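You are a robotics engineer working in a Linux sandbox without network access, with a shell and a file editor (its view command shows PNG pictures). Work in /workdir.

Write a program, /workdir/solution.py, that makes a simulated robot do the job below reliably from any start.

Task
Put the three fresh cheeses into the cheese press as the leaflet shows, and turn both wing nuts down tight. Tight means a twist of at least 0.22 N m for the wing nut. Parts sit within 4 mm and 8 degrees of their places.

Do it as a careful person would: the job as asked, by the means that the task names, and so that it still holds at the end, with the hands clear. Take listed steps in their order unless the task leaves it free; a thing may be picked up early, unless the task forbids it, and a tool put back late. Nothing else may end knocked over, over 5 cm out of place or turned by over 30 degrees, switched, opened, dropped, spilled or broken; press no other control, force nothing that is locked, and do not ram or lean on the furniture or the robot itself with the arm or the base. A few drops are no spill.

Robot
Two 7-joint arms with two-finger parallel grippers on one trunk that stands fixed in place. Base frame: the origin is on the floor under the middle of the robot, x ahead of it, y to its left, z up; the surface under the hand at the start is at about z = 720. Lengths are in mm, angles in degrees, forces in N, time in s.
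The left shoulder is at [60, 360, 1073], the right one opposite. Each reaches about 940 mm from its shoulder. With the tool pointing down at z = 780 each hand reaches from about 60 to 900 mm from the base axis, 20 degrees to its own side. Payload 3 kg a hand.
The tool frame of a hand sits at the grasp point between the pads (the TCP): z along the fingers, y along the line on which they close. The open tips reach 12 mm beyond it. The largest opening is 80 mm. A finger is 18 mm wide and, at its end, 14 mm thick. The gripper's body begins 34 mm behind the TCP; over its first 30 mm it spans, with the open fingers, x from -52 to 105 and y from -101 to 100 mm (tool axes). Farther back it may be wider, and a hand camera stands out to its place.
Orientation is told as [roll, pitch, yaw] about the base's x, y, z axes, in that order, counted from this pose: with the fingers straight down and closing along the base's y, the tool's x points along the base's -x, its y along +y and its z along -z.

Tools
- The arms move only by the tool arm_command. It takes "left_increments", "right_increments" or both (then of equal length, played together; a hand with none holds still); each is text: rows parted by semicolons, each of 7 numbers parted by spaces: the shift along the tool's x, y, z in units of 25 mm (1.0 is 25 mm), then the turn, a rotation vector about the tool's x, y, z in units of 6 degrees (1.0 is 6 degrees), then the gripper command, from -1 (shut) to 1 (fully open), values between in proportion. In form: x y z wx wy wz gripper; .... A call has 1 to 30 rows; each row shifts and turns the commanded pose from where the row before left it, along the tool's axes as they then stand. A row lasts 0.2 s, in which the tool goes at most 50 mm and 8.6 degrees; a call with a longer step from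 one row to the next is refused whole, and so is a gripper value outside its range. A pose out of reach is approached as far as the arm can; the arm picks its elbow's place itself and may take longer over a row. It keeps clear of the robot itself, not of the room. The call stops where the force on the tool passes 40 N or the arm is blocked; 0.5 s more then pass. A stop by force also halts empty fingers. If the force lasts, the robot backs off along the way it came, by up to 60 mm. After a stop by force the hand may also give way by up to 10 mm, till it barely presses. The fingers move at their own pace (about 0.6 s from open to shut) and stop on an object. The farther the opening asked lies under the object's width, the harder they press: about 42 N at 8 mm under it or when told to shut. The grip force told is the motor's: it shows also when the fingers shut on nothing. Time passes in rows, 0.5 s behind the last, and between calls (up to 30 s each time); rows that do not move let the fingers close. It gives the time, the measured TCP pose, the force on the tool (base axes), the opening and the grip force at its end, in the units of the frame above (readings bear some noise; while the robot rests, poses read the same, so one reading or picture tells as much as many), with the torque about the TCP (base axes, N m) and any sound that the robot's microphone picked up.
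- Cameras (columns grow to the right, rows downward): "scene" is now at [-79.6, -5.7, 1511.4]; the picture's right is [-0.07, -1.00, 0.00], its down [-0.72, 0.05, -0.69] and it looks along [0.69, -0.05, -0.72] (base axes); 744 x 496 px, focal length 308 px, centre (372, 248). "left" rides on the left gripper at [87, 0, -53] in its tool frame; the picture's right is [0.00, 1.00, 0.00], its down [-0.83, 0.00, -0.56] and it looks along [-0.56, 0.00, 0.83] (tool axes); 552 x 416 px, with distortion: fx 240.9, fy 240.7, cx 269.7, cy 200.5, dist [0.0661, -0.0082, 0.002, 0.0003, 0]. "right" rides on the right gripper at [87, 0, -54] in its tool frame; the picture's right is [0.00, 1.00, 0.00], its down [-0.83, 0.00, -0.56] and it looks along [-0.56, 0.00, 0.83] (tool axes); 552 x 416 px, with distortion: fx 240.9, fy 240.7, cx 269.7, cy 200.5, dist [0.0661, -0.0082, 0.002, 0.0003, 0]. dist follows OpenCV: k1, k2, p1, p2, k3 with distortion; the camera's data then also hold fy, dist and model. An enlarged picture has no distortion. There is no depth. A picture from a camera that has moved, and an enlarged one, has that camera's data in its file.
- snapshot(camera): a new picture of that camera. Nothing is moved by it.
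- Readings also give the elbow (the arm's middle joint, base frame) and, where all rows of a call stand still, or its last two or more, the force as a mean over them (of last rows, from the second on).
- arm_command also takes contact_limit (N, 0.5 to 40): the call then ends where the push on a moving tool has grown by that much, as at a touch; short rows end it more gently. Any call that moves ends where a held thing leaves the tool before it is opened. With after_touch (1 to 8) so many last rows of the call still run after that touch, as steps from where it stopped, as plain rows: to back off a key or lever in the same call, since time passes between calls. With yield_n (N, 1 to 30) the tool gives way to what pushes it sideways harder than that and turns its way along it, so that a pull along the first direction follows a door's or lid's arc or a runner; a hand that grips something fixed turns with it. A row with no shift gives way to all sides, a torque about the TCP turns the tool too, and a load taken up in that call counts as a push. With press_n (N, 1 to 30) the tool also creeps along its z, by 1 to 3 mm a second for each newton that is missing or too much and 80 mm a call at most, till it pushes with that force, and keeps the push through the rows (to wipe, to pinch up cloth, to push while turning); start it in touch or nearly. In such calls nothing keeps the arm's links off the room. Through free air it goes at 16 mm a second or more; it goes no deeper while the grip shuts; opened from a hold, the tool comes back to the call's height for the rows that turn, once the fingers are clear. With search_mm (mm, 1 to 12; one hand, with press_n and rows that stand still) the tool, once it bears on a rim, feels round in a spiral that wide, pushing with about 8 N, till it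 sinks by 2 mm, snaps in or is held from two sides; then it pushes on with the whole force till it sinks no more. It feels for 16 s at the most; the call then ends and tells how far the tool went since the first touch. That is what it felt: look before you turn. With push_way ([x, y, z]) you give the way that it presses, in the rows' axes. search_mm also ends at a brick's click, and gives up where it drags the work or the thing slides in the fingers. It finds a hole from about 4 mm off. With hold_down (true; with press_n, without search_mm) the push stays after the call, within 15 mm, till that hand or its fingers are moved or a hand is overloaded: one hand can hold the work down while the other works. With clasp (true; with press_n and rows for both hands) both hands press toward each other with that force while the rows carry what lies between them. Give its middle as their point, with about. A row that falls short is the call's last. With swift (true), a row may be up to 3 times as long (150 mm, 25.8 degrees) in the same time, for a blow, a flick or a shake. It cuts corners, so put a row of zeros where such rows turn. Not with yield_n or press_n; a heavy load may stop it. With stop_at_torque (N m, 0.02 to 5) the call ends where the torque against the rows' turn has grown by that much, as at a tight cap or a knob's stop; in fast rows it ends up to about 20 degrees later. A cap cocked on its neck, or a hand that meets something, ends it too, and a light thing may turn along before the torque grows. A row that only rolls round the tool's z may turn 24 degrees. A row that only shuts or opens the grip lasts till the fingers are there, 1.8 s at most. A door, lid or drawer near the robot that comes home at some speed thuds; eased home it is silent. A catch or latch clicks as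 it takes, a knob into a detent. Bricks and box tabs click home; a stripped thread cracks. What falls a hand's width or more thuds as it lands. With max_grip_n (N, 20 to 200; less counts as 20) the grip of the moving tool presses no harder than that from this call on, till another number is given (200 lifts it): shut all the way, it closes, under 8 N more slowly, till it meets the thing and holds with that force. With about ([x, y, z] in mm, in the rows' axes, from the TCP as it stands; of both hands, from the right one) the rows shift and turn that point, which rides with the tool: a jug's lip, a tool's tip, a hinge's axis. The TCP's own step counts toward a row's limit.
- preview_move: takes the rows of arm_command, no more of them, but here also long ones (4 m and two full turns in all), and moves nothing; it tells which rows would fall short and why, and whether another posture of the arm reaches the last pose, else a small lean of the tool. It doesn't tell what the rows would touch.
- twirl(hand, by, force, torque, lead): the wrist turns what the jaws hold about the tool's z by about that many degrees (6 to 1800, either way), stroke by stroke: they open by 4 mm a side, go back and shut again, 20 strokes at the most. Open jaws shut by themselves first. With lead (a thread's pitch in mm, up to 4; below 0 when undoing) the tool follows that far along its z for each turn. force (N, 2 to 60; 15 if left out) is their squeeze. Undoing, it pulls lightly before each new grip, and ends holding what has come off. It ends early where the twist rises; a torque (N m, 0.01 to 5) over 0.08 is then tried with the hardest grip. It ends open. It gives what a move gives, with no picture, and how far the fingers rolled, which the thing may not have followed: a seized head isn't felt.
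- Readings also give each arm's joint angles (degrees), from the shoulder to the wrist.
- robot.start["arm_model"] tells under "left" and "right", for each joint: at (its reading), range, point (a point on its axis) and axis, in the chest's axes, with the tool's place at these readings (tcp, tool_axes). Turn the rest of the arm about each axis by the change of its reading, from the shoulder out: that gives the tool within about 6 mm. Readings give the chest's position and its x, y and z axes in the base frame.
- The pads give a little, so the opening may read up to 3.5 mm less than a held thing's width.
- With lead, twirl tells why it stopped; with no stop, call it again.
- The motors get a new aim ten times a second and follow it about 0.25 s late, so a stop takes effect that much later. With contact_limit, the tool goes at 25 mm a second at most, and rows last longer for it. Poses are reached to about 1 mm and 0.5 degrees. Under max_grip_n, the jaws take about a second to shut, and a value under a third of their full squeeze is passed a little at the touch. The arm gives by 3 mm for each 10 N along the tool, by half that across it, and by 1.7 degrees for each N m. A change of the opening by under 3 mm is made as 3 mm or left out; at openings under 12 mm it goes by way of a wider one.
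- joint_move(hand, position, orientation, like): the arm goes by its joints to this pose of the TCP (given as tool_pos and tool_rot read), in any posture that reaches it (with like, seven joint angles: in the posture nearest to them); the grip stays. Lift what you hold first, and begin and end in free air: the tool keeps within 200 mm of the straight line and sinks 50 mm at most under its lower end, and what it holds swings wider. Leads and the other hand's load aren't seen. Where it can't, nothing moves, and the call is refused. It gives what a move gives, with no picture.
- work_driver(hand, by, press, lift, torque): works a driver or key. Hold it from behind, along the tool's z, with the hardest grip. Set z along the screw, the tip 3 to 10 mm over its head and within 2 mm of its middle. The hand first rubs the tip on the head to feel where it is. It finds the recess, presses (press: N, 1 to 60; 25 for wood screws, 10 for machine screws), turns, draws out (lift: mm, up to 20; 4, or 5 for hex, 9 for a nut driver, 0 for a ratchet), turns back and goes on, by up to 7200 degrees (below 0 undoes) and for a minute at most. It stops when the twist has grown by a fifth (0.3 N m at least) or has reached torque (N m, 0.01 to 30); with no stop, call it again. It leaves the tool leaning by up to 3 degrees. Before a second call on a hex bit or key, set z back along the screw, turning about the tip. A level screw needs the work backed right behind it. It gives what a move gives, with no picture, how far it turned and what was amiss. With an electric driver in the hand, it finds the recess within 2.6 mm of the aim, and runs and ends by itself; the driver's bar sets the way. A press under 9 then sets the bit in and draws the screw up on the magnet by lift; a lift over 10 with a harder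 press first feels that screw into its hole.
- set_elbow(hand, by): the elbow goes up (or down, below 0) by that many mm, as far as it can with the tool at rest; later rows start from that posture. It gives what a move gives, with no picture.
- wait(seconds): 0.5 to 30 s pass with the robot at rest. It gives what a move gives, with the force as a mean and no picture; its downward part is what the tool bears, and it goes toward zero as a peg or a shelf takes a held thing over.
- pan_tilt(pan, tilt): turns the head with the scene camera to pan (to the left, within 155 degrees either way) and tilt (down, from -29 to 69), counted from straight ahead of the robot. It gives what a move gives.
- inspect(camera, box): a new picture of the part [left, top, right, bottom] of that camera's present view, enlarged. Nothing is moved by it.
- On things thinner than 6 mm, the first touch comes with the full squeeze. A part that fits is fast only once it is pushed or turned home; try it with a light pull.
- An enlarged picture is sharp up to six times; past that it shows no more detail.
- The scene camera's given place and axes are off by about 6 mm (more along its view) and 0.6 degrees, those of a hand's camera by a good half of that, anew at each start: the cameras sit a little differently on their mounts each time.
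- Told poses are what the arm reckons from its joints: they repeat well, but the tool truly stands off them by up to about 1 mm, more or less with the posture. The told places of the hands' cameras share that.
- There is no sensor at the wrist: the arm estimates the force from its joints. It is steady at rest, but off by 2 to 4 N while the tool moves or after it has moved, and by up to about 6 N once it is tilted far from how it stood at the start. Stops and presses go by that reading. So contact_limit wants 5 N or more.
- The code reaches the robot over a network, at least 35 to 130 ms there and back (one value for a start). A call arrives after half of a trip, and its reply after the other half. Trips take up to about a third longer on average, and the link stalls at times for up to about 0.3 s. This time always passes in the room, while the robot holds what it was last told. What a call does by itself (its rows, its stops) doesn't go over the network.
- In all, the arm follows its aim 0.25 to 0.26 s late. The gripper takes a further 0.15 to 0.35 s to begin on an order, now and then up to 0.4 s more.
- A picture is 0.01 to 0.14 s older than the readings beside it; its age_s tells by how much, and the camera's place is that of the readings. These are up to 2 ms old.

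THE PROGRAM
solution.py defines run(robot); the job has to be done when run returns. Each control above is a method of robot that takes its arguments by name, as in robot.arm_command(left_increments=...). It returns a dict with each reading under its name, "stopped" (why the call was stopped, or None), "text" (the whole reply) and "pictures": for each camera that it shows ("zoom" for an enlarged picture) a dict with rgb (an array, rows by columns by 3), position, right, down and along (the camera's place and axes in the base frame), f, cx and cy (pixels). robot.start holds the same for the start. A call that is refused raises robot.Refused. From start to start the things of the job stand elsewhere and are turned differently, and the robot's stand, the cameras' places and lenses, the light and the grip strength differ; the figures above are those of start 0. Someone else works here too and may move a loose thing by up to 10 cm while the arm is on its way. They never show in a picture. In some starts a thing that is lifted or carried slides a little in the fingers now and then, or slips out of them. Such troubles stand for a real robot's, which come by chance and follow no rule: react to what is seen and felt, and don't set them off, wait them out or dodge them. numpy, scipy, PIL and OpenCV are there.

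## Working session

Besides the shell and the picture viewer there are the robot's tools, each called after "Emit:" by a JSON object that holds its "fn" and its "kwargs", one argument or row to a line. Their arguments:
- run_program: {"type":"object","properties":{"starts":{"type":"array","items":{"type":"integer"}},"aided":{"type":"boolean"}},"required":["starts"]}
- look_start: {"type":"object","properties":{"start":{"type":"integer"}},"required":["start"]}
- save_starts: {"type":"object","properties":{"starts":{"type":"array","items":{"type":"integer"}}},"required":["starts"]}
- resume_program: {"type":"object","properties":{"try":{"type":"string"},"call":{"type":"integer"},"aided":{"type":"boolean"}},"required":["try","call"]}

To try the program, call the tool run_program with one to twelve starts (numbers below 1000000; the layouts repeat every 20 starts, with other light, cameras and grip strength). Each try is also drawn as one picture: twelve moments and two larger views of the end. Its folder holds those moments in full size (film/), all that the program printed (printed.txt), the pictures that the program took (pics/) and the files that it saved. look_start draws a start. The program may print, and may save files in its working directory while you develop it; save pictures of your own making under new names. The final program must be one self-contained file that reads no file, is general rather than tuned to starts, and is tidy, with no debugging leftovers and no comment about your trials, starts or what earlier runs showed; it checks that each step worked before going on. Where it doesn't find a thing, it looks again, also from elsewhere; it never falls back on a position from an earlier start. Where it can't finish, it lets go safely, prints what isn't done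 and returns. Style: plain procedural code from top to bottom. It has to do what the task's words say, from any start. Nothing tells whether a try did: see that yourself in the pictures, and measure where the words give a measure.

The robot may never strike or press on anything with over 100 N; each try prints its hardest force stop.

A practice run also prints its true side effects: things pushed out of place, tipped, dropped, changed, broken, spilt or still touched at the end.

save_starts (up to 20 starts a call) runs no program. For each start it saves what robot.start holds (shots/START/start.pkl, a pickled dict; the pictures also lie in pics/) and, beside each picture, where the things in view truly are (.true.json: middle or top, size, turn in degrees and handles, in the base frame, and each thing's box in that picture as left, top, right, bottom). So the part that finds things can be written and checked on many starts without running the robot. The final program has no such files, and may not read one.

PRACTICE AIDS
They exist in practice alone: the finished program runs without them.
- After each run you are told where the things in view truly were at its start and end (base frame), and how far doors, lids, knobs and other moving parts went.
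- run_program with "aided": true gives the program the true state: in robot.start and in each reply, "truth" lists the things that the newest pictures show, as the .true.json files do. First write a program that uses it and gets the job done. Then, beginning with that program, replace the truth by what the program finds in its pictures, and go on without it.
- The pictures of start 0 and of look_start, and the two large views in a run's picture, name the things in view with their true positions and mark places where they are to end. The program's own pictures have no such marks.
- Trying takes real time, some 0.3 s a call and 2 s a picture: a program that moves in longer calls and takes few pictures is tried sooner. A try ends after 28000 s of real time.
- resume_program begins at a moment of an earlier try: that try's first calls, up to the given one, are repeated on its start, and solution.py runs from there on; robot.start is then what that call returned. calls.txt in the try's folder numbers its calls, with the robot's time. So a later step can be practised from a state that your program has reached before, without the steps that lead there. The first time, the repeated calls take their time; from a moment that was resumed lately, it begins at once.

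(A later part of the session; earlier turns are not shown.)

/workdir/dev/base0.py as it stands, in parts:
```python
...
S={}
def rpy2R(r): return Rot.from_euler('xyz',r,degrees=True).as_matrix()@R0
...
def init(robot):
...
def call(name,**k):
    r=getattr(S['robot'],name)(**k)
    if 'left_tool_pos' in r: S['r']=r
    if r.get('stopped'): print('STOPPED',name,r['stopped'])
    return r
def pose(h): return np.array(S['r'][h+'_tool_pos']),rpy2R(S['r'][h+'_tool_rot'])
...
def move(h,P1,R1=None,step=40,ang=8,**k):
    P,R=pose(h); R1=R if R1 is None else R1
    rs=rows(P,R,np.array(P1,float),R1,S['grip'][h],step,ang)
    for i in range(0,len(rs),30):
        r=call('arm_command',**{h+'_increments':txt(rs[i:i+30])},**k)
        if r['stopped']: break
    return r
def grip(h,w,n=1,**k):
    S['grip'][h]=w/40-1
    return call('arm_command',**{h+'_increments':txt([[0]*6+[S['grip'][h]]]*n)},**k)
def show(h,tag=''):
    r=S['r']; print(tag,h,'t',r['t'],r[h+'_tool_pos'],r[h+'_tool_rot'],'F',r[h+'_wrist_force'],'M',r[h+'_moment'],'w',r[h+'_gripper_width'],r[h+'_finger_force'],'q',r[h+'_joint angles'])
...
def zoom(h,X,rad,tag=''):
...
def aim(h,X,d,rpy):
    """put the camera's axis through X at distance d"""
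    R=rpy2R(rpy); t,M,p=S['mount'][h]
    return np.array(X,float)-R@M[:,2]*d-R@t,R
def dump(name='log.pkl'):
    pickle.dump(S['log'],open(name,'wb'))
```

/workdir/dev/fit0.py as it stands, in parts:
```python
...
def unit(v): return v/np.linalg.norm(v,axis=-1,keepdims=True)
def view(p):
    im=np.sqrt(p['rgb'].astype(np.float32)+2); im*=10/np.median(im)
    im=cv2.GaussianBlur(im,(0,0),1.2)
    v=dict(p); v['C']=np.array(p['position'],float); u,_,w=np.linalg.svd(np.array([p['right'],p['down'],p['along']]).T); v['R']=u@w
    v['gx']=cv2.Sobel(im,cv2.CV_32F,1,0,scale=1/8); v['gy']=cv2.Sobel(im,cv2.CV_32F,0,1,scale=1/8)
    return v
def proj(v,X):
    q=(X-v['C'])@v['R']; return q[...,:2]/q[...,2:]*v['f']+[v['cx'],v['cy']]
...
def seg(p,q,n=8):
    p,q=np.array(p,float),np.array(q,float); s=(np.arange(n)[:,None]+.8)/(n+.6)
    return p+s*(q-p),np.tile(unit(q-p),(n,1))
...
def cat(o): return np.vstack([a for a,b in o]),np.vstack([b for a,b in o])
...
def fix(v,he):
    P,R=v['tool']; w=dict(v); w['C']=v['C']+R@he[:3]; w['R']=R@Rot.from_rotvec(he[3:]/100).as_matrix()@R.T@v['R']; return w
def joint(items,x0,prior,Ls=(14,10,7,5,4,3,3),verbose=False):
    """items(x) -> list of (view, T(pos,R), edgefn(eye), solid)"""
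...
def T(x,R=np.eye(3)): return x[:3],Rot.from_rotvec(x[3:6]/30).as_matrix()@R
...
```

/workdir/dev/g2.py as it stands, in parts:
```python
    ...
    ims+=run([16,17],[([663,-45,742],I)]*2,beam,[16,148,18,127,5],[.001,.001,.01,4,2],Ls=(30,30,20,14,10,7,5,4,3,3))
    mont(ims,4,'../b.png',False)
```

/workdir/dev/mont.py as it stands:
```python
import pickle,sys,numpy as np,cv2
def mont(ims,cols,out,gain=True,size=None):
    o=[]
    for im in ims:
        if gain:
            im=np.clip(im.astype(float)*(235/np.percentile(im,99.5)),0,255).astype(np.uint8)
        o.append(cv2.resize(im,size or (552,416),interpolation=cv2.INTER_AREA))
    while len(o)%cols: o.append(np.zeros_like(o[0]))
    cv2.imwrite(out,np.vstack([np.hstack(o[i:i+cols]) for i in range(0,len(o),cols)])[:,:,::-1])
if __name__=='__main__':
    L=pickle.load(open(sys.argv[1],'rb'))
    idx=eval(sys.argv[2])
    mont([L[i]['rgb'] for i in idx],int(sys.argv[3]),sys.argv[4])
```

Emit:
{"fn": "run_program", "kwargs": {
  "starts": [0,5,13]
}}

```text
start 0: the program ran to its end; ended at 66 s after 72 calls; force stops 0; side effects: none; picture: runs/005_start0/film.png
truly, at the start (base frame, mm): press bed middle [801.0, -42.0, 802.0], turned 88.0 degrees; cheese mould middle [678.0, 165.0, 761.0], turned -90.0 degrees; fresh cheese middle [718.0, -280.0, 752.0], turned -79.0 degrees; wooden follower middle [753.0, 192.0, 751.0], turned -100.0 degrees; cheese mould middle [678.0, 255.0, 761.0], turned -90.0 degrees; fresh cheese middle [817.0, -484.0, 746.0], turned 15.0 degrees; wooden follower middle [831.0, 253.0, 751.0], turned -169.0 degrees; cheese mould middle [612.0, 408.0, 756.0], turned 75.0 degrees; fresh cheese middle [791.0, -363.0, 750.0], turned -157.0 degrees; wooden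 follower middle [757.0, 399.0, 747.0], turned 70.0 degrees; press beam middle [663.0, -45.0, 751.0], turned -90.0 degrees; wing nut middle [615.0, -334.0, 729.0], turned -179.0 degrees; wing nut middle [674.0, -477.0, 731.0], turned -177.0 degrees; draining board middle [735.0, -45.0, 731.0], turned -90.0 degrees; cheese press leaflet middle [991.0, -237.0, 853.0], turned -86.0 degrees
truly, at the end (base frame, mm): press bed middle [801.0, -42.0, 802.0], turned 88.0 degrees; cheese mould middle [678.0, 165.0, 761.0], turned -90.0 degrees; fresh cheese middle [718.0, -280.0, 752.0], turned -79.0 degrees; wooden follower middle [753.0, 192.0, 751.0], turned -100.0 degrees; cheese mould middle [678.0, 255.0, 761.0], turned -90.0 degrees; fresh cheese middle [817.0, -484.0, 746.0], turned 15.0 degrees; wooden follower middle [831.0, 253.0, 751.0], turned -169.0 degrees; cheese mould middle [612.0, 408.0, 756.0], turned 75.0 degrees; fresh cheese middle [791.0, -363.0, 750.0], turned -157.0 degrees; wooden follower middle [757.0, 399.0, 747.0], turned 70.0 degrees; press beam middle [663.0, -45.0, 751.0], turned -90.0 degrees; wing nut middle [615.0, -334.0, 729.0], turned -179.0 degrees; wing nut middle [674.0, -477.0, 731.0], turned -177.0 degrees; wrapped cheese middle [595.0, -720.0, 740.0], turned -94.0 degrees; pasta box middle [690.0, -740.0, 750.0], turned -87.0 degrees; address label middle [830.0, -750.0, 795.0], turned -90.0 degrees
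.1 q [2.0, 18.4, 4.9, 116.7, -1.9, 45.4, -22.3]
 left t 28.6 [685.1, 285.1, 996.3] [0.0, 14.8, -44.5] F [-0.3, 0.8, 0.8] M [-0.19, 0.1, -0.07] w 80.0 0.0 q [5.1, 25.2, 4.9, 93.0, -10.9, 74.5, -30.6]
 left t 29.8 [680.1, 322.2, 925.6] [0.4, 0.1, -60.6] F [-1.4, 1.0, 1.7] M [-0.1, -0.21, -0.08] w 80.0 0.1 q [-4.1, 22.4, 8.1, 110.9, -4.6, 46.8, -54.1]
 left t 31.2 [720.2, 332.5, 924.0] [-0.5, 0.1, -89.9] F [-0.8, 1.2, 1.0] M [-0.25, -0.08, -0.08] w 80.0 0.1 q [-8.4, 29.5, 12.2, 100.1, -7.7, 51.7, -82.7]
 right t 43.3 [637.4, -250.2, 923.8] [-0.2, 0.1, -0.1] F [0.7, -0.8, 1.0] M [0.07, 0.24, -0.08] w 79.5 0.2 q [10.6, 17.6, 0.2, 118.4, -0.3, 44.2, 11.2]
 right t 44.7 [634.9, -300.0, 948.7] [0.0, -0.1, 30.5] F [-0.8, 0.8, -1.3] M [0.04, 0.06, -0.07] w 79.5 0.0 q [3.5, 13.6, 2.6, 120.0, -0.7, 46.3, -24.1]
 right t 46.3 [678.6, -321.1, 924.4] [-0.2, 0.0, 59.9] F [-0.7, 0.0, 0.1] M [-0.11, -0.03, -0.12] w 79.5 0.1 q [-1.4, 22.2, 5.4, 111.2, -2.9, 46.6, -54.4]
 right t 47.7 [719.5, -331.9, 925.0] [0.0, -0.2, 90.0] F [-1.8, 0.8, -0.3] M [-0.09, -0.28, 0.03] w 79.5 0.0 q [-6.3, 28.8, 9.8, 100.9, -5.8, 50.9, -84.0]
 right t 49.5 [686.1, -284.8, 996.3] [-0.1, 15.0, 44.8] F [-0.2, -0.2, -1.3] M [-0.06, 0.14, -0.16] w 79.5 0.0 q [7.7, 25.3, 2.0, 92.7, -9.9, 74.5, -31.5]
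 right t 51.5 [680.7, -249.5, 966.8] [0.0, 15.3, 0.0] F [-1.1, -0.9, 1.3] M [0.0, -0.09, -0.07] w 79.5 0.1 q [10.2, 29.0, -1.0, 90.9, 3.0, 75.2, 8.0]
 right t 53.3 [576.3, -249.9, 884.5] [0.3, -20.1, 0.1] F [-0.5, 1.9, 2.6] M [-0.07, 0.07, 0.06] w 79.5 0.1 q [20.2, 11.6, -9.9, 144.0, -16.7, 5.0, 27.1]
 right t 54.5 [665.8, -250.4, 883.3] [-0.2, 0.1, 0.0] F [-2.4, 1.2, 0.2] M [-0.09, -0.22, -0.1] w 79.5 0.1 q [9.2, 25.7, 1.1, 112.6, -1.0, 41.9, 11.0]
 right t 56.4 [638.1, -300.1, 916.5] [15.2, -0.1, -0.1] F [-2.3, 1.0, 1.8] M [0.02, -0.2, 0.01] w 79.5 0.1 q [-4.6, 17.5, 7.7, 120.5, 19.1, 42.8, -11.3]
 right t 58.0 [649.7, -208.4, 924.8] [-0.3, -0.1, -30.2] F [-1.1, -1.4, 0.3] M [0.26, -0.08, 0.1] w 79.5 0.0 q [14.5, 20.6, 0.0, 113.5, -0.4, 46.1, 44.9]
 right t 59.4 [685.3, -215.7, 995.2] [0.1, 15.3, -44.9] F [-1.4, -0.5, 0.3] M [0.06, -0.2, -0.11] w 79.5 0.1 q [9.0, 25.3, 0.8, 93.7, 12.9, 70.5, 49.2]
 right t 61.4 [678.8, -180.0, 924.7] [0.4, -0.1, -59.8] F [-0.6, -0.7, 0.7] M [0.17, -0.02, 0.06] w 79.5 0.0 q [19.7, 25.8, -3.9, 105.4, 2.3, 48.4, 74.5]
 right t 62.8 [719.9, -168.5, 923.7] [-0.6, -0.2, -90.3] F [-2.6, 0.7, -0.1] M [-0.15, -0.18, -0.04] w 79.5 0.2 q [23.5, 33.7, -8.8, 92.8, 5.9, 54.6, 103.1]

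start 5: the program ran to its end; ended at 68 s after 72 calls; force stops 0; side effects: none; picture: runs/005_start5/film.png
truly, at the start (base frame, mm): press bed middle [747.0, -41.0, 802.0], turned -93.0 degrees; cheese mould middle [835.0, 272.0, 759.0], turned -139.0 degrees; fresh cheese middle [763.0, -240.0, 750.0], turned -154.0 degrees; wooden follower middle [754.0, 149.0, 751.0], turned 98.0 degrees; cheese mould middle [690.0, 265.0, 761.0], turned -93.0 degrees; fresh cheese middle [727.0, -488.0, 745.0], turned -39.0 degrees; wooden follower middle [833.0, 171.0, 747.0], turned 81.0 degrees; cheese mould middle [578.0, 356.0, 756.0], turned -19.0 degrees; fresh cheese middle [662.0, -328.0, 752.0], turned 179.0 degrees; wooden follower middle [749.0, 397.0, 748.0], turned 26.0 degrees; press beam middle [625.0, -36.0, 751.0], turned -93.0 degrees; wing nut middle [662.0, -404.0, 741.0], turned 69.0 degrees; wing nut middle [804.0, -355.0, 729.0], turned -171.0 degrees; draining board middle [697.0, -39.0, 731.0], turned -93.0 degrees
truly, at the end (base frame, mm): press bed middle [747.0, -41.0, 802.0], turned -93.0 degrees; cheese mould middle [835.0, 272.0, 759.0], turned -139.0 degrees; fresh cheese middle [763.0, -240.0, 750.0], turned -154.0 degrees; wooden follower middle [754.0, 149.0, 751.0], turned 98.0 degrees; cheese mould middle [690.0, 265.0, 761.0], turned -93.0 degrees; fresh cheese middle [727.0, -488.0, 745.0], turned -39.0 degrees; wooden follower middle [833.0, 171.0, 747.0], turned 81.0 degrees; cheese mould middle [578.0, 356.0, 756.0], turned -19.0 degrees; fresh cheese middle [662.0, -328.0, 752.0], turned 179.0 degrees; wooden follower middle [749.0, 397.0, 748.0], turned 26.0 degrees; press beam middle [625.0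, -36.0, 751.0], turned -93.0 degrees; wing nut middle [662.0, -404.0, 741.0], turned 69.0 degrees; wing nut middle [804.0, -355.0, 729.0], turned -171.0 degrees; wrapped cheese middle [595.0, -720.0, 740.0], turned -94.0 degrees; pasta box middle [690.0, -740.0, 750.0], turned -87.0 degrees; address label middle [830.0, -750.0, 795.0], turned -90.0 degrees
0.02] w 80.0 0.1 q [1.0, 17.9, 5.7, 117.7, -2.1, 44.4, -22.0]
 left t 28.9 [685.1, 284.6, 996.0] [0.0, 15.1, -44.9] F [-1.0, 1.0, 0.1] M [-0.28, -0.23, 0.09] w 80.0 0.0 q [4.5, 25.5, 5.8, 92.7, -11.5, 74.8, -30.6]
 left t 30.2 [679.0, 320.8, 926.5] [0.4, 0.3, -60.2] F [-0.5, -0.7, 0.5] M [0.1, -0.07, 0.16] w 80.0 0.0 q [-4.7, 22.3, 8.9, 111.0, -5.2, 47.0, -53.0]
 left t 31.8 [720.3, 334.6, 922.7] [-0.2, -0.2, -90.2] F [0.3, -0.7, 0.4] M [0.05, -0.05, 0.01] w 80.0 0.1 q [-9.5, 29.5, 13.2, 100.5, -8.0, 51.1, -83.1]
 right t 44.3 [637.5, -251.5, 924.1] [0.0, 0.0, 0.0] F [-0.1, 2.0, -1.0] M [-0.1, -0.16, 0.1] w 80.0 0.1 q [9.3, 17.4, 1.3, 118.6, -0.6, 44.0, 11.0]
 right t 46.5 [634.8, -299.1, 950.0] [0.0, -0.2, 29.7] F [0.4, 0.4, -0.1] M [0.09, -0.07, 0.07] w 80.0 0.0 q [2.6, 13.6, 3.6, 119.9, -1.1, 46.4, -22.9]
 right t 48.1 [679.9, -321.4, 923.2] [0.0, 0.2, 60.3] F [-1.3, 1.6, -1.7] M [0.02, -0.18, 0.14] w 80.0 0.1 q [-2.4, 22.6, 6.4, 110.7, -3.6, 47.0, -54.3]
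 right t 49.6 [720.3, -332.0, 925.0] [0.4, -0.1, 90.1] F [-0.8, 1.7, -1.1] M [-0.12, -0.04, 0.14] w 80.0 0.0 q [-7.1, 29.2, 10.7, 100.3, -6.5, 51.5, -83.7]
 right t 51.5 [686.3, -285.0, 995.2] [-0.4, 14.5, 44.7] F [-0.2, -1.5, -0.4] M [0.27, -0.03, -0.1] w 80.0 0.0 q [6.8, 25.1, 3.0, 93.4, -10.3, 73.6, -31.1]
 right t 53.3 [681.4, -250.1, 966.8] [-0.4, 15.2, 0.0] F [-0.3, -0.3, 0.6] M [0.14, -0.07, 0.08] w 80.0 0.0 q [9.6, 29.1, -0.2, 90.8, 2.2, 75.2, 8.5]
 right t 55.0 [575.7, -250.7, 885.4] [0.5, -19.9, -0.3] F [0.8, 1.7, -0.2] M [-0.31, -0.08, 0.05] w 80.0 0.1 q [19.3, 11.3, -9.0, 144.1, -16.8, 5.3, 27.4]
 right t 56.3 [666.1, -250.7, 882.8] [-0.2, 0.1, 0.3] F [-1.0, 0.8, -0.9] M [-0.06, -0.12, 0.1] w 80.0 0.1 q [8.6, 25.7, 1.8, 112.6, -1.4, 41.8, 10.9]
 right t 58.1 [636.7, -302.1, 917.1] [15.2, -0.4, 0.0] F [0.2, 0.3, -1.4] M [0.24, 0.0, 0.06] w 80.0 0.1 q [-5.3, 17.2, 8.4, 121.0, 19.0, 42.5, -11.5]
 right t 59.9 [649.3, -209.5, 923.7] [-0.4, 0.2, -30.1] F [-0.8, 0.9, -0.8] M [-0.03, -0.16, 0.0] w 80.0 0.1 q [13.7, 20.6, 0.6, 113.5, -0.5, 46.2, 44.8]
 right t 62.0 [684.8, -215.8, 995.2] [0.1, 14.9, -45.0] F [0.6, 0.4, -1.1] M [0.25, 0.06, -0.06] w 80.0 0.1 q [8.6, 25.1, 1.3, 94.0, 12.4, 70.1, 49.7]
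 right t 63.4 [678.4, -178.8, 925.1] [0.1, 0.0, -60.1] F [0.8, -0.6, -1.5] M [0.24, 0.24, 0.07] w 80.0 0.1 q [19.4, 25.8, -3.4, 105.2, 2.0, 48.9, 75.1]
 right t 64.9 [719.4, -167.6, 924.0] [-0.2, 0.0, -90.0] F [-0.3, 0.5, -1.1] M [0.0, -0.11, 0.0] w 80.0 0.1 q [23.1, 33.3, -8.1, 93.3, 5.6, 54.0, 102.9]

start 13: the program ran to its end; ended at 70 s after 72 calls; force stops 0; side effects: none; picture: runs/005_start13/film.png
truly, at the start (base frame, mm): press bed middle [775.0, 56.0, 802.0], turned -90.0 degrees; cheese mould middle [672.0, 266.0, 761.0], turned -90.0 degrees; fresh cheese middle [674.0, -161.0, 752.0], turned 175.0 degrees; wooden follower middle [593.0, 474.0, 746.0], turned -63.0 degrees; cheese mould middle [672.0, 356.0, 761.0], turned -90.0 degrees; fresh cheese middle [696.0, -314.0, 752.0], turned -8.0 degrees; wooden follower middle [857.0, 493.0, 746.0], turned -28.0 degrees; cheese mould middle [726.0, 454.0, 761.0], turned 71.0 degrees; fresh cheese middle [815.0, -236.0, 750.0], turned 173.0 degrees; wooden follower middle [837.0, 411.0, 751.0], turned 87.0 degrees; press beam middle [653.0, 56.0, 751.0], turned -90.0 degrees; wing nut middle [812.0, -354.0, 739.0], turned 161.0 degrees; wing nut middle [589.0, -243.0, 729.0], turned -171.0 degrees; draining board middle [725.0, 56.0, 731.0], turned -90.0 degrees
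truly, at the end (base frame, mm): press bed middle [775.0, 56.0, 802.0], turned -90.0 degrees; cheese mould middle [672.0, 266.0, 761.0], turned -90.0 degrees; fresh cheese middle [674.0, -161.0, 752.0], turned 175.0 degrees; wooden follower middle [593.0, 474.0, 746.0], turned -63.0 degrees; cheese mould middle [672.0, 356.0, 761.0], turned -90.0 degrees; fresh cheese middle [696.0, -314.0, 752.0], turned -8.0 degrees; wooden follower middle [857.0, 493.0, 746.0], turned -28.0 degrees; cheese mould middle [726.0, 454.0, 761.0], turned 71.0 degrees; fresh cheese middle [815.0, -236.0, 750.0], turned 173.0 degrees; wooden follower middle [837.0, 411.0, 751.0], turned 87.0 degrees; press beam middle [653.0, 56.0, 751.0], turned -90.0 degrees; wing nut middle [812.0, -354.0, 739.0], turned 161.0 degrees; wing nut middle [589.0, -243.0, 729.0], turned -171.0 degrees; wrapped cheese middle [595.0, -620.0, 740.0], turned -94.0 degrees; pasta box middle [690.0, -640.0, 750.0], turned -87.0 degrees; address label middle [830.0, -650.0, 795.0], turned -90.0 degrees
18.7, 9.3, 116.9, -3.9, 45.1, -20.8]
 left t 29.2 [686.7, 285.0, 996.8] [-0.2, 15.1, -44.9] F [0.2, 0.2, 1.1] M [-0.29, -0.04, -0.23] w 80.0 0.0 q [1.5, 25.8, 9.4, 92.2, -12.8, 75.3, -29.9]
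 left t 30.7 [680.1, 321.3, 925.2] [0.3, 0.2, -60.0] F [-0.4, -1.2, 1.5] M [-0.06, -0.11, -0.15] w 80.0 0.1 q [-7.9, 22.8, 12.3, 110.8, -7.0, 47.0, -51.7]
 left t 32.2 [720.3, 331.2, 924.6] [0.1, -0.4, -90.2] F [-1.8, -1.4, 1.2] M [-0.23, -0.31, -0.19] w 80.0 0.1 q [-12.2, 29.6, 16.5, 100.7, -10.0, 51.0, -81.6]
 right t 45.1 [638.0, -250.9, 924.7] [0.0, 0.0, 0.0] F [2.0, -1.1, -0.1] M [0.09, 0.11, -0.23] w 80.0 0.1 q [18.8, 17.6, -8.3, 118.4, 3.6, 44.2, 8.3]
 right t 46.7 [633.8, -299.5, 949.5] [0.0, -0.1, 29.8] F [2.2, -1.3, -0.9] M [-0.04, 0.2, -0.08] w 80.0 0.0 q [12.0, 13.5, -6.2, 120.1, 2.1, 46.4, -25.2]
 right t 49.0 [678.3, -318.9, 923.8] [0.0, -0.1, 60.0] F [2.2, 0.3, 1.1] M [-0.07, 0.23, -0.06] w 80.0 0.0 q [8.7, 22.3, -5.2, 111.1, 2.9, 46.7, -58.1]
 right t 50.6 [719.9, -332.1, 923.5] [0.1, 0.1, 90.3] F [1.5, -0.4, -1.1] M [-0.1, -0.04, 0.07] w 80.0 0.1 q [2.8, 28.6, -0.4, 100.8, 0.1, 50.7, -87.9]
 right t 52.5 [684.1, -284.7, 995.9] [-0.1, 15.2, 44.6] F [2.3, -1.6, 0.3] M [-0.08, 0.22, 0.12] w 80.0 0.2 q [16.4, 25.4, -8.3, 93.1, -5.7, 74.1, -34.0]
 right t 54.5 [681.4, -248.0, 967.2] [0.0, 15.0, 0.0] F [1.9, -1.6, 0.3] M [-0.03, 0.18, -0.06] w 80.0 0.0 q [18.4, 29.3, -10.8, 90.9, 7.7, 75.2, 5.3]
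 right t 56.4 [575.4, -250.2, 884.0] [0.2, -20.1, 0.1] F [2.6, -0.9, -0.7] M [0.06, 0.08, 0.07] w 80.0 0.0 q [29.7, 11.9, -17.8, 144.5, -7.4, 4.5, 20.1]
 right t 58.4 [666.3, -250.4, 882.9] [0.2, -0.1, 0.3] F [2.0, -1.3, 0.2] M [-0.15, 0.14, -0.03] w 80.0 0.0 q [19.3, 26.0, -9.5, 112.6, 6.5, 41.7, 5.7]
 right t 60.3 [638.7, -297.6, 917.8] [14.8, -0.1, -0.3] F [1.7, -0.3, -1.5] M [0.08, -0.15, -0.12] w 80.0 0.0 q [7.5, 17.4, -4.3, 120.1, 23.5, 43.9, -13.5]
 right t 62.7 [648.1, -209.7, 924.2] [-0.3, 0.1, -29.8] F [2.3, -0.1, -1.0] M [-0.12, 0.24, -0.12] w 80.0 0.0 q [24.8, 20.7, -11.0, 113.8, 5.2, 46.2, 40.7]
 right t 64.0 [685.1, -215.5, 995.8] [0.4, 15.1, -45.1] F [2.0, -1.0, -1.2] M [0.0, 0.15, -0.12] w 80.0 0.1 q [18.3, 25.4, -10.3, 93.9, 17.7, 70.8, 46.5]
 right t 65.5 [680.2, -178.6, 923.9] [-0.2, -0.1, -60.0] F [1.9, -1.7, -0.4] M [-0.18, 0.03, -0.05] w 80.0 0.1 q [29.3, 27.1, -14.3, 104.3, 8.3, 49.8, 71.1]
 right t 67.2 [720.5, -168.3, 923.3] [-0.2, -0.2, -89.9] F [1.6, -0.6, -1.3] M [-0.06, 0.05, -0.12] w 80.0 0.1 q [31.6, 34.8, -18.4, 92.8, 12.7, 54.8, 98.8]
```

```bash
cd /workdir/dev; cat > ba.py <<'EOF'
from fit0 import *
import sys
from scipy.sparse import lil_matrix
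np.set_printoptions(precision=2,suppress=True,linewidth=200)
def ba(run,h,intr=False,pervw=True):
    L=[view(p) for p in pickle.load(open(f'../runs/{run}/log.pkl','rb')) if p['tag']=='ba' and p['hand']==h]
    sift=cv2.SIFT_create(contrastThreshold=0.015); F=[]
    for v in L:
        g=cv2.cvtColor(v['rgb'],cv2.COLOR_RGB2GRAY); g=np.clip(g*(110/np.median(g)),0,255).astype(np.uint8)
        m=np.full(g.shape,255,np.uint8); m[265:,:185]=0; m[265:,360:]=0
        k,d=cv2.SIFT_create(contrastThreshold=0.015,enable_precise_upscale=True).detectAndCompute(g,m); K=np.array([[v['f'],0,v['cx']],[0,v['fy'],v['cy']],[0,0,1]])
        uv=np.array([q.pt for q in k])+OFF; F.append((cv2.undistortPoints(uv[:,None],K,v['dist'])[:,0],d))
    M=[]
    for i in range(len(L)):
        for j in range(i):
            for a,b in cv2.BFMatcher().knnMatch(F[i][1],F[j][1],2):
                if a.distance<.7*b.distance: M.append([i,j,*F[i][0][a.queryIdx],*F[j][0][a.trainIdx]])
    M=np.array(M); I,J=M[:,0].astype(int),M[:,1].astype(int); n=len(L)
    def res(x,sel):
        Cs,Rs=[],[]
        for k,v in enumerate(L):
            w=fix(v,x[:6]); e=x[9+6*k:15+6*k]; Rr=Rot.from_rotvec(e[3:]/100).as_matrix()
            Cs.append(w['C']+e[:3]); Rs.append(Rr@w['R'])
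        Cs,Rs=np.array(Cs),np.array(Rs); m=M[sel]; i,j=I[sel],J[sel]
        a=np.einsum('nij,nj->ni',Rs[i],np.c_[(m[:,2:4]+x[7:9]/240)*(1+x[6]/100),np.ones(len(m))]); b=np.einsum('nij,nj->ni',Rs[j],np.c_[(m[:,4:6]+x[7:9]/240)*(1+x[6]/100),np.ones(len(m))])
        t=unit(Cs[j]-Cs[i]); na,nb=np.cross(t,a),np.cross(t,b)
        return (na*b).sum(1)/np.sqrt((na**2).sum(1)+(nb**2).sum(1))*240
    x=np.zeros(9+6*n); pr=np.r_[[10]*3,[2]*3,[3 if intr else 1e-3]*3,([.3]*3+[.06]*3)*n]; sel=np.abs(res(x,slice(None)))<8
    for s in (3,2,1,.5,.3,.3,.3):
        f=res(x,sel); Jm=np.array([(res(x+d*1e-4,sel)-f)/1e-4 for d in np.eye(len(x))]).T; w=1/(1+(f/s)**2)**2/.5**2
        Hs=Jm.T@(Jm*w[:,None])+np.diag(1/pr**2); x=x-np.linalg.solve(Hs,Jm.T@(w*f)+x/pr**2)
    print(run,h,sel.sum(),'med',np.median(np.abs(res(x,sel))).round(3),'he',x[:3],np.degrees(x[3:6]/100),'intr',x[6:9],'sd',np.sqrt(np.diag(np.linalg.inv(Hs)))[:9],'view err',x[9:].reshape(-1,6).std(0))
    return x[:6]
OFF=0.5
if __name__=='__main__':
    out={}
    for run in ('005_start0','005_start5','005_start13'):
        for h in ('left','right'):
            OFF=0.0
            ba(run,h,True); out[run,h]=ba(run,h)
    pickle.dump(out,open('he.pkl','wb'))
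EOF
time python3 ba.py
```

```text
005_start0 left 1134 med 0.717 he [-7.6   0.01  6.06] [ 0.25 -0.23  0.48] intr [-2.27  0.38 -2.89] sd [1.19 0.74 1.66 0.21 0.4  0.46 0.74 0.72 1.06] view err [0.11 0.08 0.06 0.01 0.02 0.01]
005_start0 left 1134 med 0.726 he [-5.93 -0.02  3.63] [0.28 0.38 0.28] intr [ 0.  0. -0.] sd [1.11 0.52 1.49 0.09 0.19 0.31 0.   0.   0.  ] view err [0.11 0.07 0.05 0.01 0.01 0.01]
005_start0 right 4783 med 0.253 he [-0.14  2.06 -0.17] [-0.09  0.12 -0.11] intr [-0.87  0.37 -0.24] sd [0.71 0.43 0.99 0.08 0.18 0.26 0.31 0.28 0.5 ] view err [0.08 0.22 0.26 0.02 0.04 0.04]
005_start0 right 4783 med 0.255 he [-0.7   2.19 -0.53] [-0.11  0.27 -0.2 ] intr [-0.  0.  0.] sd [0.68 0.41 0.97 0.07 0.07 0.25 0.   0.   0.  ] view err [0.07 0.22 0.25 0.02 0.04 0.05]
005_start5 left 1240 med 0.668 he [ 1.38 -0.84 -0.43] [-0.07 -0.53  0.13] intr [-3.84  0.93 -2.03] sd [1.27 0.65 1.64 0.2  0.44 0.45 0.83 0.78 1.19] view err [0.1  0.09 0.04 0.01 0.01 0.01]
005_start5 left 1240 med 0.682 he [ 3.43 -1.36 -1.99] [-0.05 -0.14 -0.36] intr [-0.  0. -0.] sd [1.18 0.65 1.55 0.11 0.18 0.39 0.   0.   0.  ] view err [0.11 0.09 0.04 0.01 0.02 0.01]
005_start5 right 3253 med 0.268 he [-1.46  0.05 -1.86] [-0.02 -0.    0.09] intr [-0.35  0.4   0.05] sd [0.76 0.43 1.12 0.09 0.21 0.25 0.31 0.33 0.52] view err [0.07 0.08 0.08 0.01 0.01 0.01]
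005_start5 right 3253 med 0.269 he [-1.5   0.15 -2.31] [-0.05  0.01  0.02] intr [-0.  0.  0.] sd [0.74 0.41 1.08 0.07 0.1  0.24 0.   0.   0.  ] view err [0.06 0.08 0.08 0.01 0.01 0.01]
005_start13 left 595 med 0.74 he [-4.05 -1.92  1.4 ] [ 0.16 -0.39  0.06] intr [-1.81  0.19 -1.24] sd [1.54 1.01 2.08 0.2  0.5  0.62 0.91 0.91 1.43] view err [0.05 0.07 0.04 0.01 0.01 0.01]
005_start13 left 595 med 0.751 he [-4.56 -1.68  2.92] [ 0.12 -0.21  0.14] intr [-0.  0. -0.] sd [1.44 0.99 2.02 0.09 0.25 0.56 0.   0.   0.  ] view err [0.05 0.06 0.03 0.01 0.01 0.01]
005_start13 right 8563 med 0.135 he [ 1.67  1.03 -1.2 ] [ 0.04 -0.15  0.09] intr [-0.58  0.37 -0.42] sd [0.69 0.4  0.96 0.07 0.19 0.25 0.3  0.22 0.49] view err [0.12 0.09 0.09 0.01 0.01 0.02]
005_start13 right 8563 med 0.136 he [ 1.71  1.14 -1.48] [ 0.02 -0.04  0.02] intr [-0.  0.  0.] sd [0.68 0.39 0.95 0.06 0.07 0.23 0.   0.   0.  ] view err [0.12 0.1  0.08 0.01 0.01 0.02]
real	0m30.069s
user	0m46.812s
sys	0m1.712s
```

```bash
cd /workdir/dev; sed -i 's/^    v=dict(p); v\[.C.\]/    v=dict(p); v["cx"]-=.5; v["cy"]-=.5; v["C"]/' fit0.py; cat > g4.py <<'EOF'
from fit0 import *
from mont import mont
np.set_printoptions(precision=2,suppress=True,linewidth=200)
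HE=pickle.load(open('he.pkl','rb'))
L=[fix(view(p),HE['005_start0','left']) for p in pickle.load(open('../runs/004_start0/log.pkl','rb'))[:6]]
def ray(v,uv):
    P,R=v['tool']; d=v['R']@[(uv[0]-v['cx'])/v['f'],(uv[1]-v['cy'])/v['f'],1]
    return R.T@(v['C']-P)-[0,v['width']/2,0],unit(R.T@d)
def line(a,b):
    a=np.array(a).reshape(2,2)/1.6; b=(np.array(b).reshape(2,2)-[883,0])/1.6
    (c2,d1),(_,d2)=ray(L[4],b[0]),ray(L[4],b[1]); n=np.cross(d1,d2); o=[]
    for q in a:
        c,d=ray(L[1],q); o.append(c+d*((c2-c)@n)/(d@n))
    return np.array(o)
E=[line((462,190,543,334),(1539,205,1573,358)),line((515,195,605,334),(1592,210,1634,359)),line((534,338,467,443),(1561,361,1534,470)),
   line((534,338,800,560),(1561,361,1752,585)),line((467,443,650,640),(1534,470,1652,648)),line((622,338,883,525),(1652,361,1766,475))]
A,B=E[0]; C=E[2][1]
E+=[np.array([[A[0],2,A[2]+.3],[A[0],12.5,A[2]+.3]]),np.array([[B[0],1,B[2]],[B[0],7,B[2]]]),np.array([[C[0],2,C[2]],[C[0],7,C[2]]])]
E=np.array(E); print(E.reshape(-1,6))
V=[];keys=list(HE)
for k,(run,h) in enumerate(keys):
    V+=[(k,view(p)) for p in pickle.load(open(f'../runs/{run}/log.pkl','rb')) if p['tag']=='fing' and p['hand']==h]
def fing(g,w):
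    g=g.reshape(-1,2,3)+[0,w/2,0]
    return (lambda eye:cat([seg(a*m,b*m,10) for a,b in g for m in ([1,1,1],[1,-1,1])])),(lambda Q:np.zeros(Q.shape[:-1],bool))
def items(x): return [(fix(v,x[6*k:6*k+6]),v['tool'],*fing(x[36:],v['width'])) for k,v in V]
x0=np.r_[np.concatenate([HE[k] for k in keys]),E.ravel()]
x,ims,e=joint(items,x0,np.r_[[2,2,2,.5,.5,.5]*6,[.3]*E.size],Ls=(14,14,10,10,7,5,4,3,3,3))
print(e); print(x[:36].reshape(6,6)); print((x-x0)[:36].reshape(6,6)); print(x[36:].reshape(-1,6))
pickle.dump(x,open('fing.pkl','wb'))
mont(ims[:4]+ims[12:20],4,'../a.png',False,size=(440,330))
EOF
time python3 g4.py
```

```text
[[  7.7    9.28   9.9    7.68   9.2   -5.15]
 [  7.73  14.16   9.28   8.43  13.89  -5.59]
 [  7.66   8.27  -5.5  -10.22   8.29  -5.35]
 [  8.18   7.92  -5.81   8.27  17.66 -22.06]
 [ -9.65   7.98  -5.63 -10.1   15.93 -20.79]
 [  8.29  15.21  -5.86   9.93  23.71 -20.54]
 [  7.7    2.    10.2    7.7   12.5   10.2 ]
 [  7.68   1.    -5.15   7.68   7.    -5.15]
 [-10.22   2.    -5.35 -10.22   7.    -5.35]]
0.17250507900840995
[[-5.56  0.13  3.7   0.26  0.57  0.59]
 [-0.14  2.79 -0.15 -0.17  0.33 -0.1 ]
 [ 3.04 -0.47 -3.11  0.06  0.24 -0.33]
 [-2.67 -0.61 -1.07 -0.07  0.03 -0.12]
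 [-4.67 -1.21  3.55 -0.09 -0.54  1.18]
 [ 1.51  1.98 -1.43 -0.05 -0.08  0.33]]
[[ 0.37  0.16  0.07 -0.23 -0.08  0.1 ]
 [ 0.56  0.6   0.38  0.01 -0.14  0.26]
 [-0.39  0.89 -1.11  0.15  0.48  0.3 ]
 [-1.17 -0.76  1.24  0.03  0.   -0.16]
 [-0.11  0.46  0.64 -0.31 -0.18  0.93]
 [-0.2   0.84  0.05 -0.08 -0.02  0.3 ]]
[[  7.9    9.45   9.9    8.11   9.45  -5.15]
 [  7.69  14.51   9.28   8.1   14.43  -5.6 ]
 [  7.66   8.03  -5.79 -10.22   8.05  -5.77]
 [  8.39   7.86  -5.84   9.17  17.63 -22.04]
 [ -9.97   7.95  -5.63 -10.57  16.2  -20.62]
 [  8.14  15.61  -5.64   9.53  24.   -20.41]
 [  7.49   2.01  10.02   7.63  12.5   10.18]
 [  7.69   1.    -5.15   7.68   7.    -5.17]
 [-10.06   2.01  -5.09 -10.12   7.    -5.2 ]]
real	0m9.453s
user	0m10.266s
sys	0m0.317s
```

View /workdir/a.png

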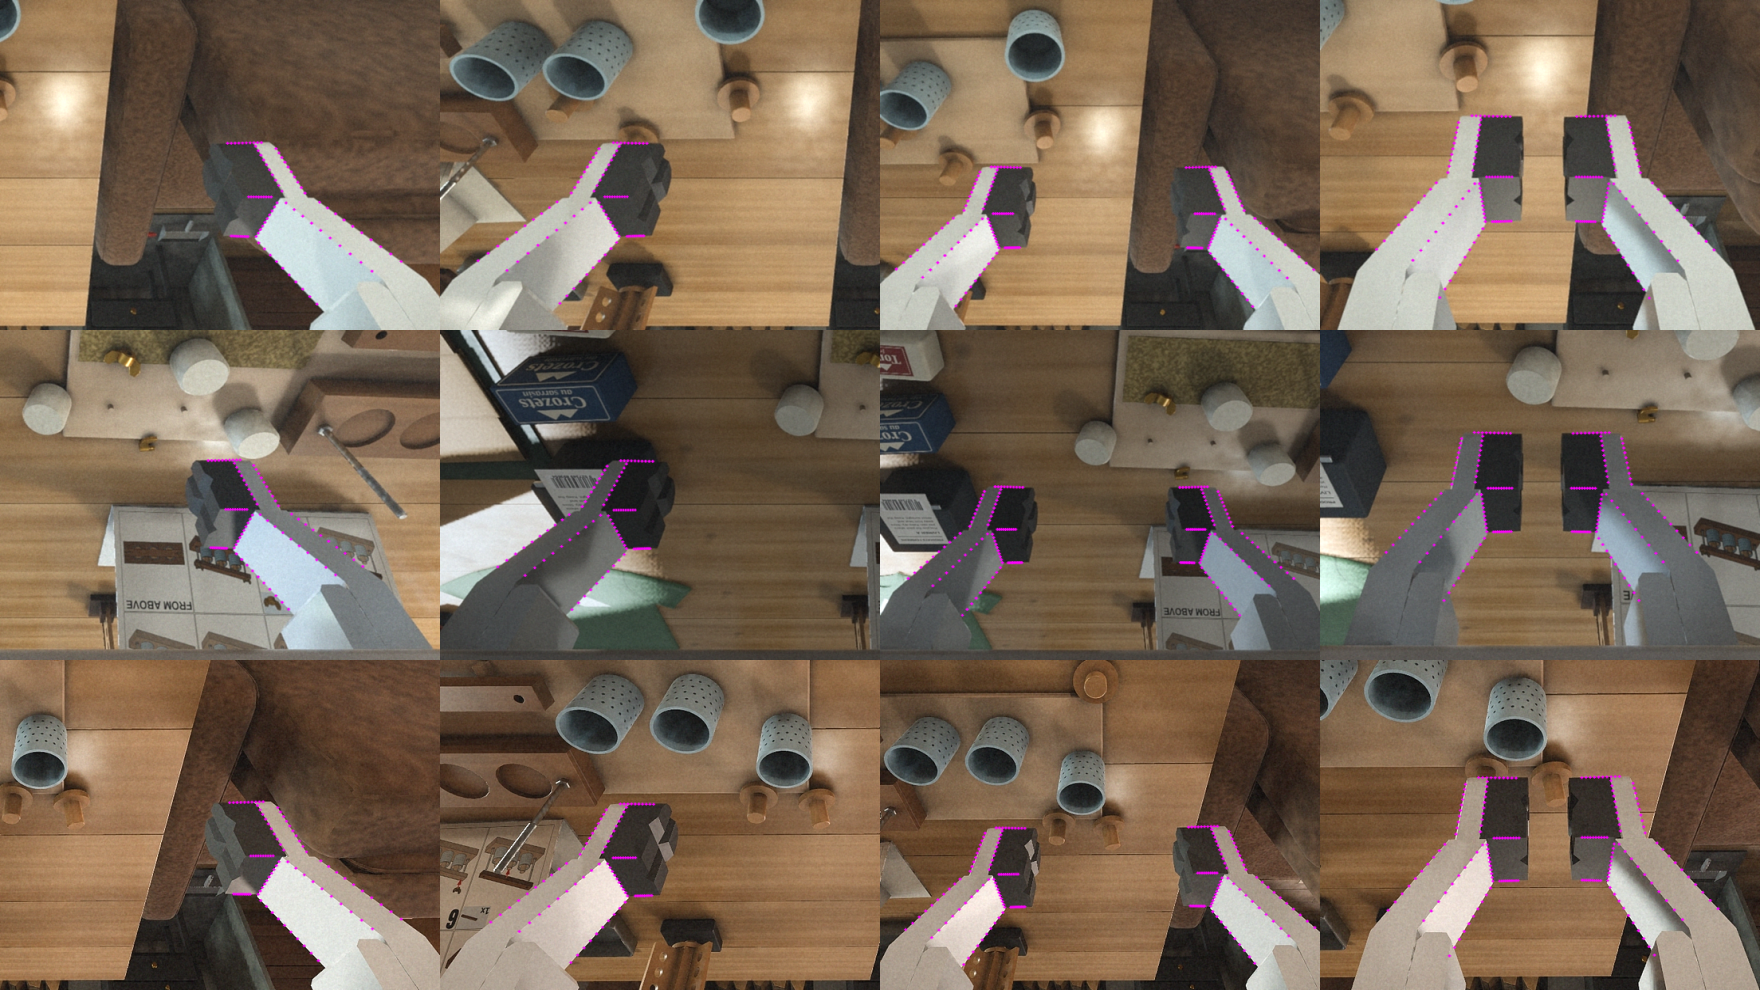

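```bash
cd /workdir; cat > dev/e4.py <<'EOF'
def tz(h,X,rad,tag):
    P,R=pose(h); return zoom(h,P+R@np.array(X,float),rad,tag)
def tru(name):
    r=call('snapshot',camera='scene'); print('   truth',[(t['centre'],t['yaw'],t['tilt'],t['foot_top_z']) for t in r['truth'] if name in t['name']])
def run(robot):
    init(robot); S['scene']=robot.start['pictures']['scene']
    move('left',[560,200,950],rpy2R([0,0,0])); grip('left',40,3)
    P,R=aim('right',[560,200,1020],420,[0,-56,90]); move('right',P,R); zoom('right',[560,200,1030],125,'hand')
    move('left',[560,200,950],rpy2R([0,0,-90])); zoom('right',[560,200,1030],125,'hand')
    move('left',[560,200,950],rpy2R([0,0,90])); zoom('right',[560,200,1030],125,'hand')
    move('left',[560,200,950],rpy2R([-80,0,0])); zoom('right',[560,200,950],125,'hand')
    move('left',[520,450,1000],rpy2R([0,0,0]))
    move('right',[600,-200,980],rpy2R([0,0,0]))
    r=robot.preview_move(right_increments='-12 0 0 0 0 0 1'); print({k:v for k,v in r.items() if k not in('truth','pictures')})
    r=robot.preview_move(right_increments='-2 0 0 0 0 0 1;0 0 0 0 0 30 1;0 0 0 0 0 -30 1'); print(r['text'])
    r=robot.preview_move(right_increments='-2 0 0 0 0 0 1'); print(r['text'])
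    P,R=aim('right',[663,-130,750],230,[0,20,0]); move('right',P,R); zoom('right',[663,-130,750],70,'support')
    # tilted beam grip
    R=Rot.from_euler('y',-25,degrees=True).as_matrix()@rpy2R([0,0,90]); P=np.array([663,-45,752.])
    grip('right',50,3); move('right',P-R[:,2]*80,R); move('right',P,R,contact_limit=10); show('right')
    grip('right',0,1); show('right','grip'); tru('beam')
    move('right',P+[0,0,60],R); show('right','lift'); tru('beam'); call('wait',seconds=10); show('right'); tru('beam')
    Q,RQ=aim('left',[663,60,810],330,[0,-45,-90]); move('left',Q,RQ); zoom('left',[663,-45,810],50,'beam')
    move('left',[520,450,1000],rpy2R([0,0,0]))
    move('right',P,R,contact_limit=8); grip('right',50,3); move('right',P-R[:,2]*80,R); tru('beam')
    # drag the bed by its front wall
    R=rpy2R([0,0,88]); P=np.array([801-39.5,-41,768.])
    move('right',P+[-30,0,80],R); grip('right',30,3); move('right',P+[0,0,30],R); move('right',P-[0,0,10],R,contact_limit=6); show('right','floor')
    P=pose('right')[0]+[0,0,2]; move('right',P,R); grip('right',0,1); show('right','bed grip')
    move('right',P+[-25,12,0],R,step=4); show('right','dragged'); tru('bed'); grip('right',30,3); move('right',P+[-25,12,60],R); tru('bed')
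    dump()
EOF
cat dev/base0.py dev/e4.py > solution.py
```

```text
(no output)
```

Emit:
{"fn": "run_program", "kwargs": {
  "starts": [0],
  "aided": true
}}

```text
start 0: the program ran to its end; ended at 65 s after 44 calls; force stops 0; side effects: none; picture: runs/006_start0/film.png
truly, at the start (base frame, mm): press bed middle [801.0, -42.0, 802.0], turned 88.0 degrees; cheese mould middle [678.0, 165.0, 761.0], turned -90.0 degrees; fresh cheese middle [718.0, -280.0, 752.0], turned -79.0 degrees; wooden follower middle [753.0, 192.0, 751.0], turned -100.0 degrees; cheese mould middle [678.0, 255.0, 761.0], turned -90.0 degrees; fresh cheese middle [817.0, -484.0, 746.0], turned 15.0 degrees; wooden follower middle [831.0, 253.0, 751.0], turned -169.0 degrees; cheese mould middle [612.0, 408.0, 756.0], turned 75.0 degrees; fresh cheese middle [791.0, -363.0, 750.0], turned -157.0 degrees; wooden follower middle [757.0, 399.0, 747.0], turned 70.0 degrees; press beam middle [663.0, -45.0, 751.0], turned -90.0 degrees; wing nut middle [615.0, -334.0, 729.0], turned -179.0 degrees; wing nut middle [674.0, -477.0, 731.0], turned -177.0 degrees; draining board middle [735.0, -45.0, 731.0], turned -90.0 degrees; cheese press leaflet middle [991.0, -237.0, 853.0], turned -86.0 degrees
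truly, at the end (base frame, mm): press bed middle [779.0, -32.0, 802.0], turned 88.0 degrees; cheese mould middle [678.0, 165.0, 761.0], turned -90.0 degrees; fresh cheese middle [718.0, -280.0, 752.0], turned -79.0 degrees; wooden follower middle [753.0, 192.0, 751.0], turned -100.0 degrees; cheese mould middle [678.0, 255.0, 761.0], turned -90.0 degrees; wooden follower middle [831.0, 253.0, 751.0], turned -169.0 degrees; cheese mould middle [612.0, 408.0, 756.0], turned 75.0 degrees; fresh cheese middle [791.0, -363.0, 750.0], turned -157.0 degrees; wooden follower middle [757.0, 399.0, 747.0], turned 70.0 degrees; press beam middle [666.0, -46.0, 751.0], turned -90.0 degrees; wing nut middle [615.0, -334.0, 729.0], turned -179.0 degrees; wing nut middle [674.0, -477.0, 731.0], turned -177.0 degrees; draining board middle [735.0, -45.0, 731.0], turned -90.0 degrees; cheese press leaflet middle [991.0, -237.0, 853.0], turned -86.0 degrees
row 1 (row 1: the arm is stretched; short by 59.0 mm and 0.0 degrees; no clear posture reaches the last pose from here)', 'right hand would fall short': 'row 1 (row 1: the arm is stretched; short by 59.0 mm and 0.0 degrees; no clear posture reaches the last pose from here)'}
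right hand would fall short: row 2, 3 (row 2: joint 7 at its end (1 is at the shoulder); short by 0.0 mm and 35.0 degrees; another posture of the arm reaches the last pose)
every row is in reach
STOPPED arm_command stopped in row 2 (right hand): the force on the tool changed by as much as was asked; the commanded pose now lies on the row's line, as far along as the tool got
 right t 31.2 [660.3, -44.2, 757.6] [-24.7, 0.1, 90.1] F [-1.5, -0.9, 3.1] M [0.11, -0.09, 0.01] w 50.0 0.0 q [27.0, 46.4, -2.3, 104.3, -52.6, 11.2, -14.0]
grip right t 33.0 [660.0, -44.6, 757.7] [-24.7, -0.3, 90.1] F [-0.7, -0.6, 1.6] M [0.19, -0.1, -0.06] w 35.5 41.9 q [26.9, 46.4, -2.4, 104.5, -52.7, 10.6, -14.0]
   truth [([663.0, -45.0, 751.0], -90.0, 0, [742.0, 760.0])]
lift right t 34.2 [662.6, -44.2, 811.1] [-24.9, 0.2, 90.1] F [-0.9, 0.1, -1.4] M [0.12, -0.06, -0.07] w 35.5 42.0 q [23.7, 39.4, 1.9, 107.7, -49.4, 15.3, -19.1]
   truth [([666.0, -45.0, 805.0], -90.0, 0, [794.0, 815.0])]
 right t 45.1 [663.6, -44.8, 811.3] [-24.9, 0.1, 90.2] F [-1.6, 0.5, -1.1] M [0.09, -0.1, 0.01] w 35.5 42.3 q [23.6, 39.5, 2.0, 107.6, -49.3, 15.3, -19.3]
   truth [([667.0, -45.0, 805.0], -90.0, 0, [795.0, 815.0])]
STOPPED arm_command stopped in row 2 (right hand): the force on the tool changed by as much as was asked; the commanded pose now lies on the row's line, as far along as the tool got
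   truth [([666.0, -46.0, 751.0], -90.0, 0, [742.0, 760.0])]
STOPPED arm_command stopped in row 2 (right hand): the force on the tool changed by as much as was asked; the commanded pose now lies on the row's line, as far along as the tool got
floor right t 58.9 [762.5, -41.3, 768.2] [0.0, 0.2, 87.8] F [-1.4, 1.3, 1.0] M [-0.12, -0.03, 0.03] w 30.5 0.0 q [13.3, 67.5, 19.0, 58.8, -21.2, 56.8, -55.0]
bed grip right t 60.8 [761.2, -41.2, 770.0] [0.0, -0.3, 88.3] F [-2.2, 0.7, -0.4] M [-0.13, -0.27, 0.03] w 16.5 42.2 q [12.8, 66.9, 19.4, 59.9, -21.1, 56.2, -55.5]
dragged right t 62.7 [739.4, -30.9, 770.2] [-0.4, 0.1, 87.8] F [3.4, -0.8, -1.2] M [0.12, -0.09, -0.18] w 16.5 42.6 q [13.2, 62.9, 19.1, 67.7, -21.8, 52.6, -52.1]
   truth [([779.0, -33.0, 802.0], 88.0, 0, [730.0, 874.0])]
   truth [([779.0, -32.0, 802.0], 88.0, 0, [730.0, 874.0])]
```

```bash
cd /workdir/dev; head -c 600 ../runs/006_start0/printed.txt; cat > g5.py <<'EOF'
from fit0 import *
from mont import mont
import json
HE=pickle.load(open('he.pkl','rb'))
L=[view(p) for p in pickle.load(open('../runs/006_start0/log.pkl','rb'))]
R0=np.diag([-1.,1,-1])
def rpy2R(r): return Rot.from_euler('xyz',r,degrees=True).as_matrix()@R0
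ims=[]
for i,(rpy,ax) in enumerate([([0,0,0],0),([0,0,-90],1),([0,0,90],1),([-80,0,0],2)]):
    v=fix(L[i],HE['005_start0','right']); R=rpy2R(rpy); P=np.array([560,200,950.])
    s=3; a,b=np.meshgrid(np.arange(-140,140,1/s),np.arange(-200,30,1/s) if ax<2 else np.arange(-115,115,1/s))
    Q=[np.stack([a,0*a,b],-1),np.stack([0*a,a,b],-1),np.stack([a,b,0*a-50],-1)][ax]
    uv=proj(v,Q@R.T+P).astype(np.float32); im=cv2.remap(v['rgb'],uv[...,0],uv[...,1],cv2.INTER_CUBIC)
    im=np.clip(im*1.7,0,255).astype(np.uint8)
    for k in range(-140,140,20):
        im[::4,(k+140)*s]=(255,0,255); cv2.putText(im,str(k),((k+140)*s-10,12),0,.4,(255,255,0))
    for k in range(-200,130,20):
        y=int((k-b[0,0])*s)
        if 0<=y<len(im): im[y,::4]=(255,0,255); cv2.putText(im,str(k),(0,y),0,.4,(255,255,0))
    ims.append(im)
ims+= [np.clip(L[i]['rgb']*1.7,0,255).astype(np.uint8) for i in (4,5)]
mont(ims[:4],2,'../a.png',False,size=(840,690)); mont(ims[4:],2,'../b.png',False)
EOF
python3 g5.py
```

```text
{'stopped': None, 'text': 'right hand would fall short: row 1 (row 1: the arm is stretched; short by 59.0 mm and 0.0 degrees; no clear posture reaches the last pose from here)', 'right hand would fall short': 'row 1 (row 1: the arm is stretched; short by 59.0 mm and 0.0 degrees; no clear posture reaches the last pose from here)'}
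right hand would fall short: row 2, 3 (row 2: joint 7 at its end (1 is at the shoulder); short by 0.0 mm and 35.0 degrees; another posture of the arm reaches the last pose)
every row is in reach
STOPPED arm_command stopped in row 2 (right hand): the force on the tool 
```

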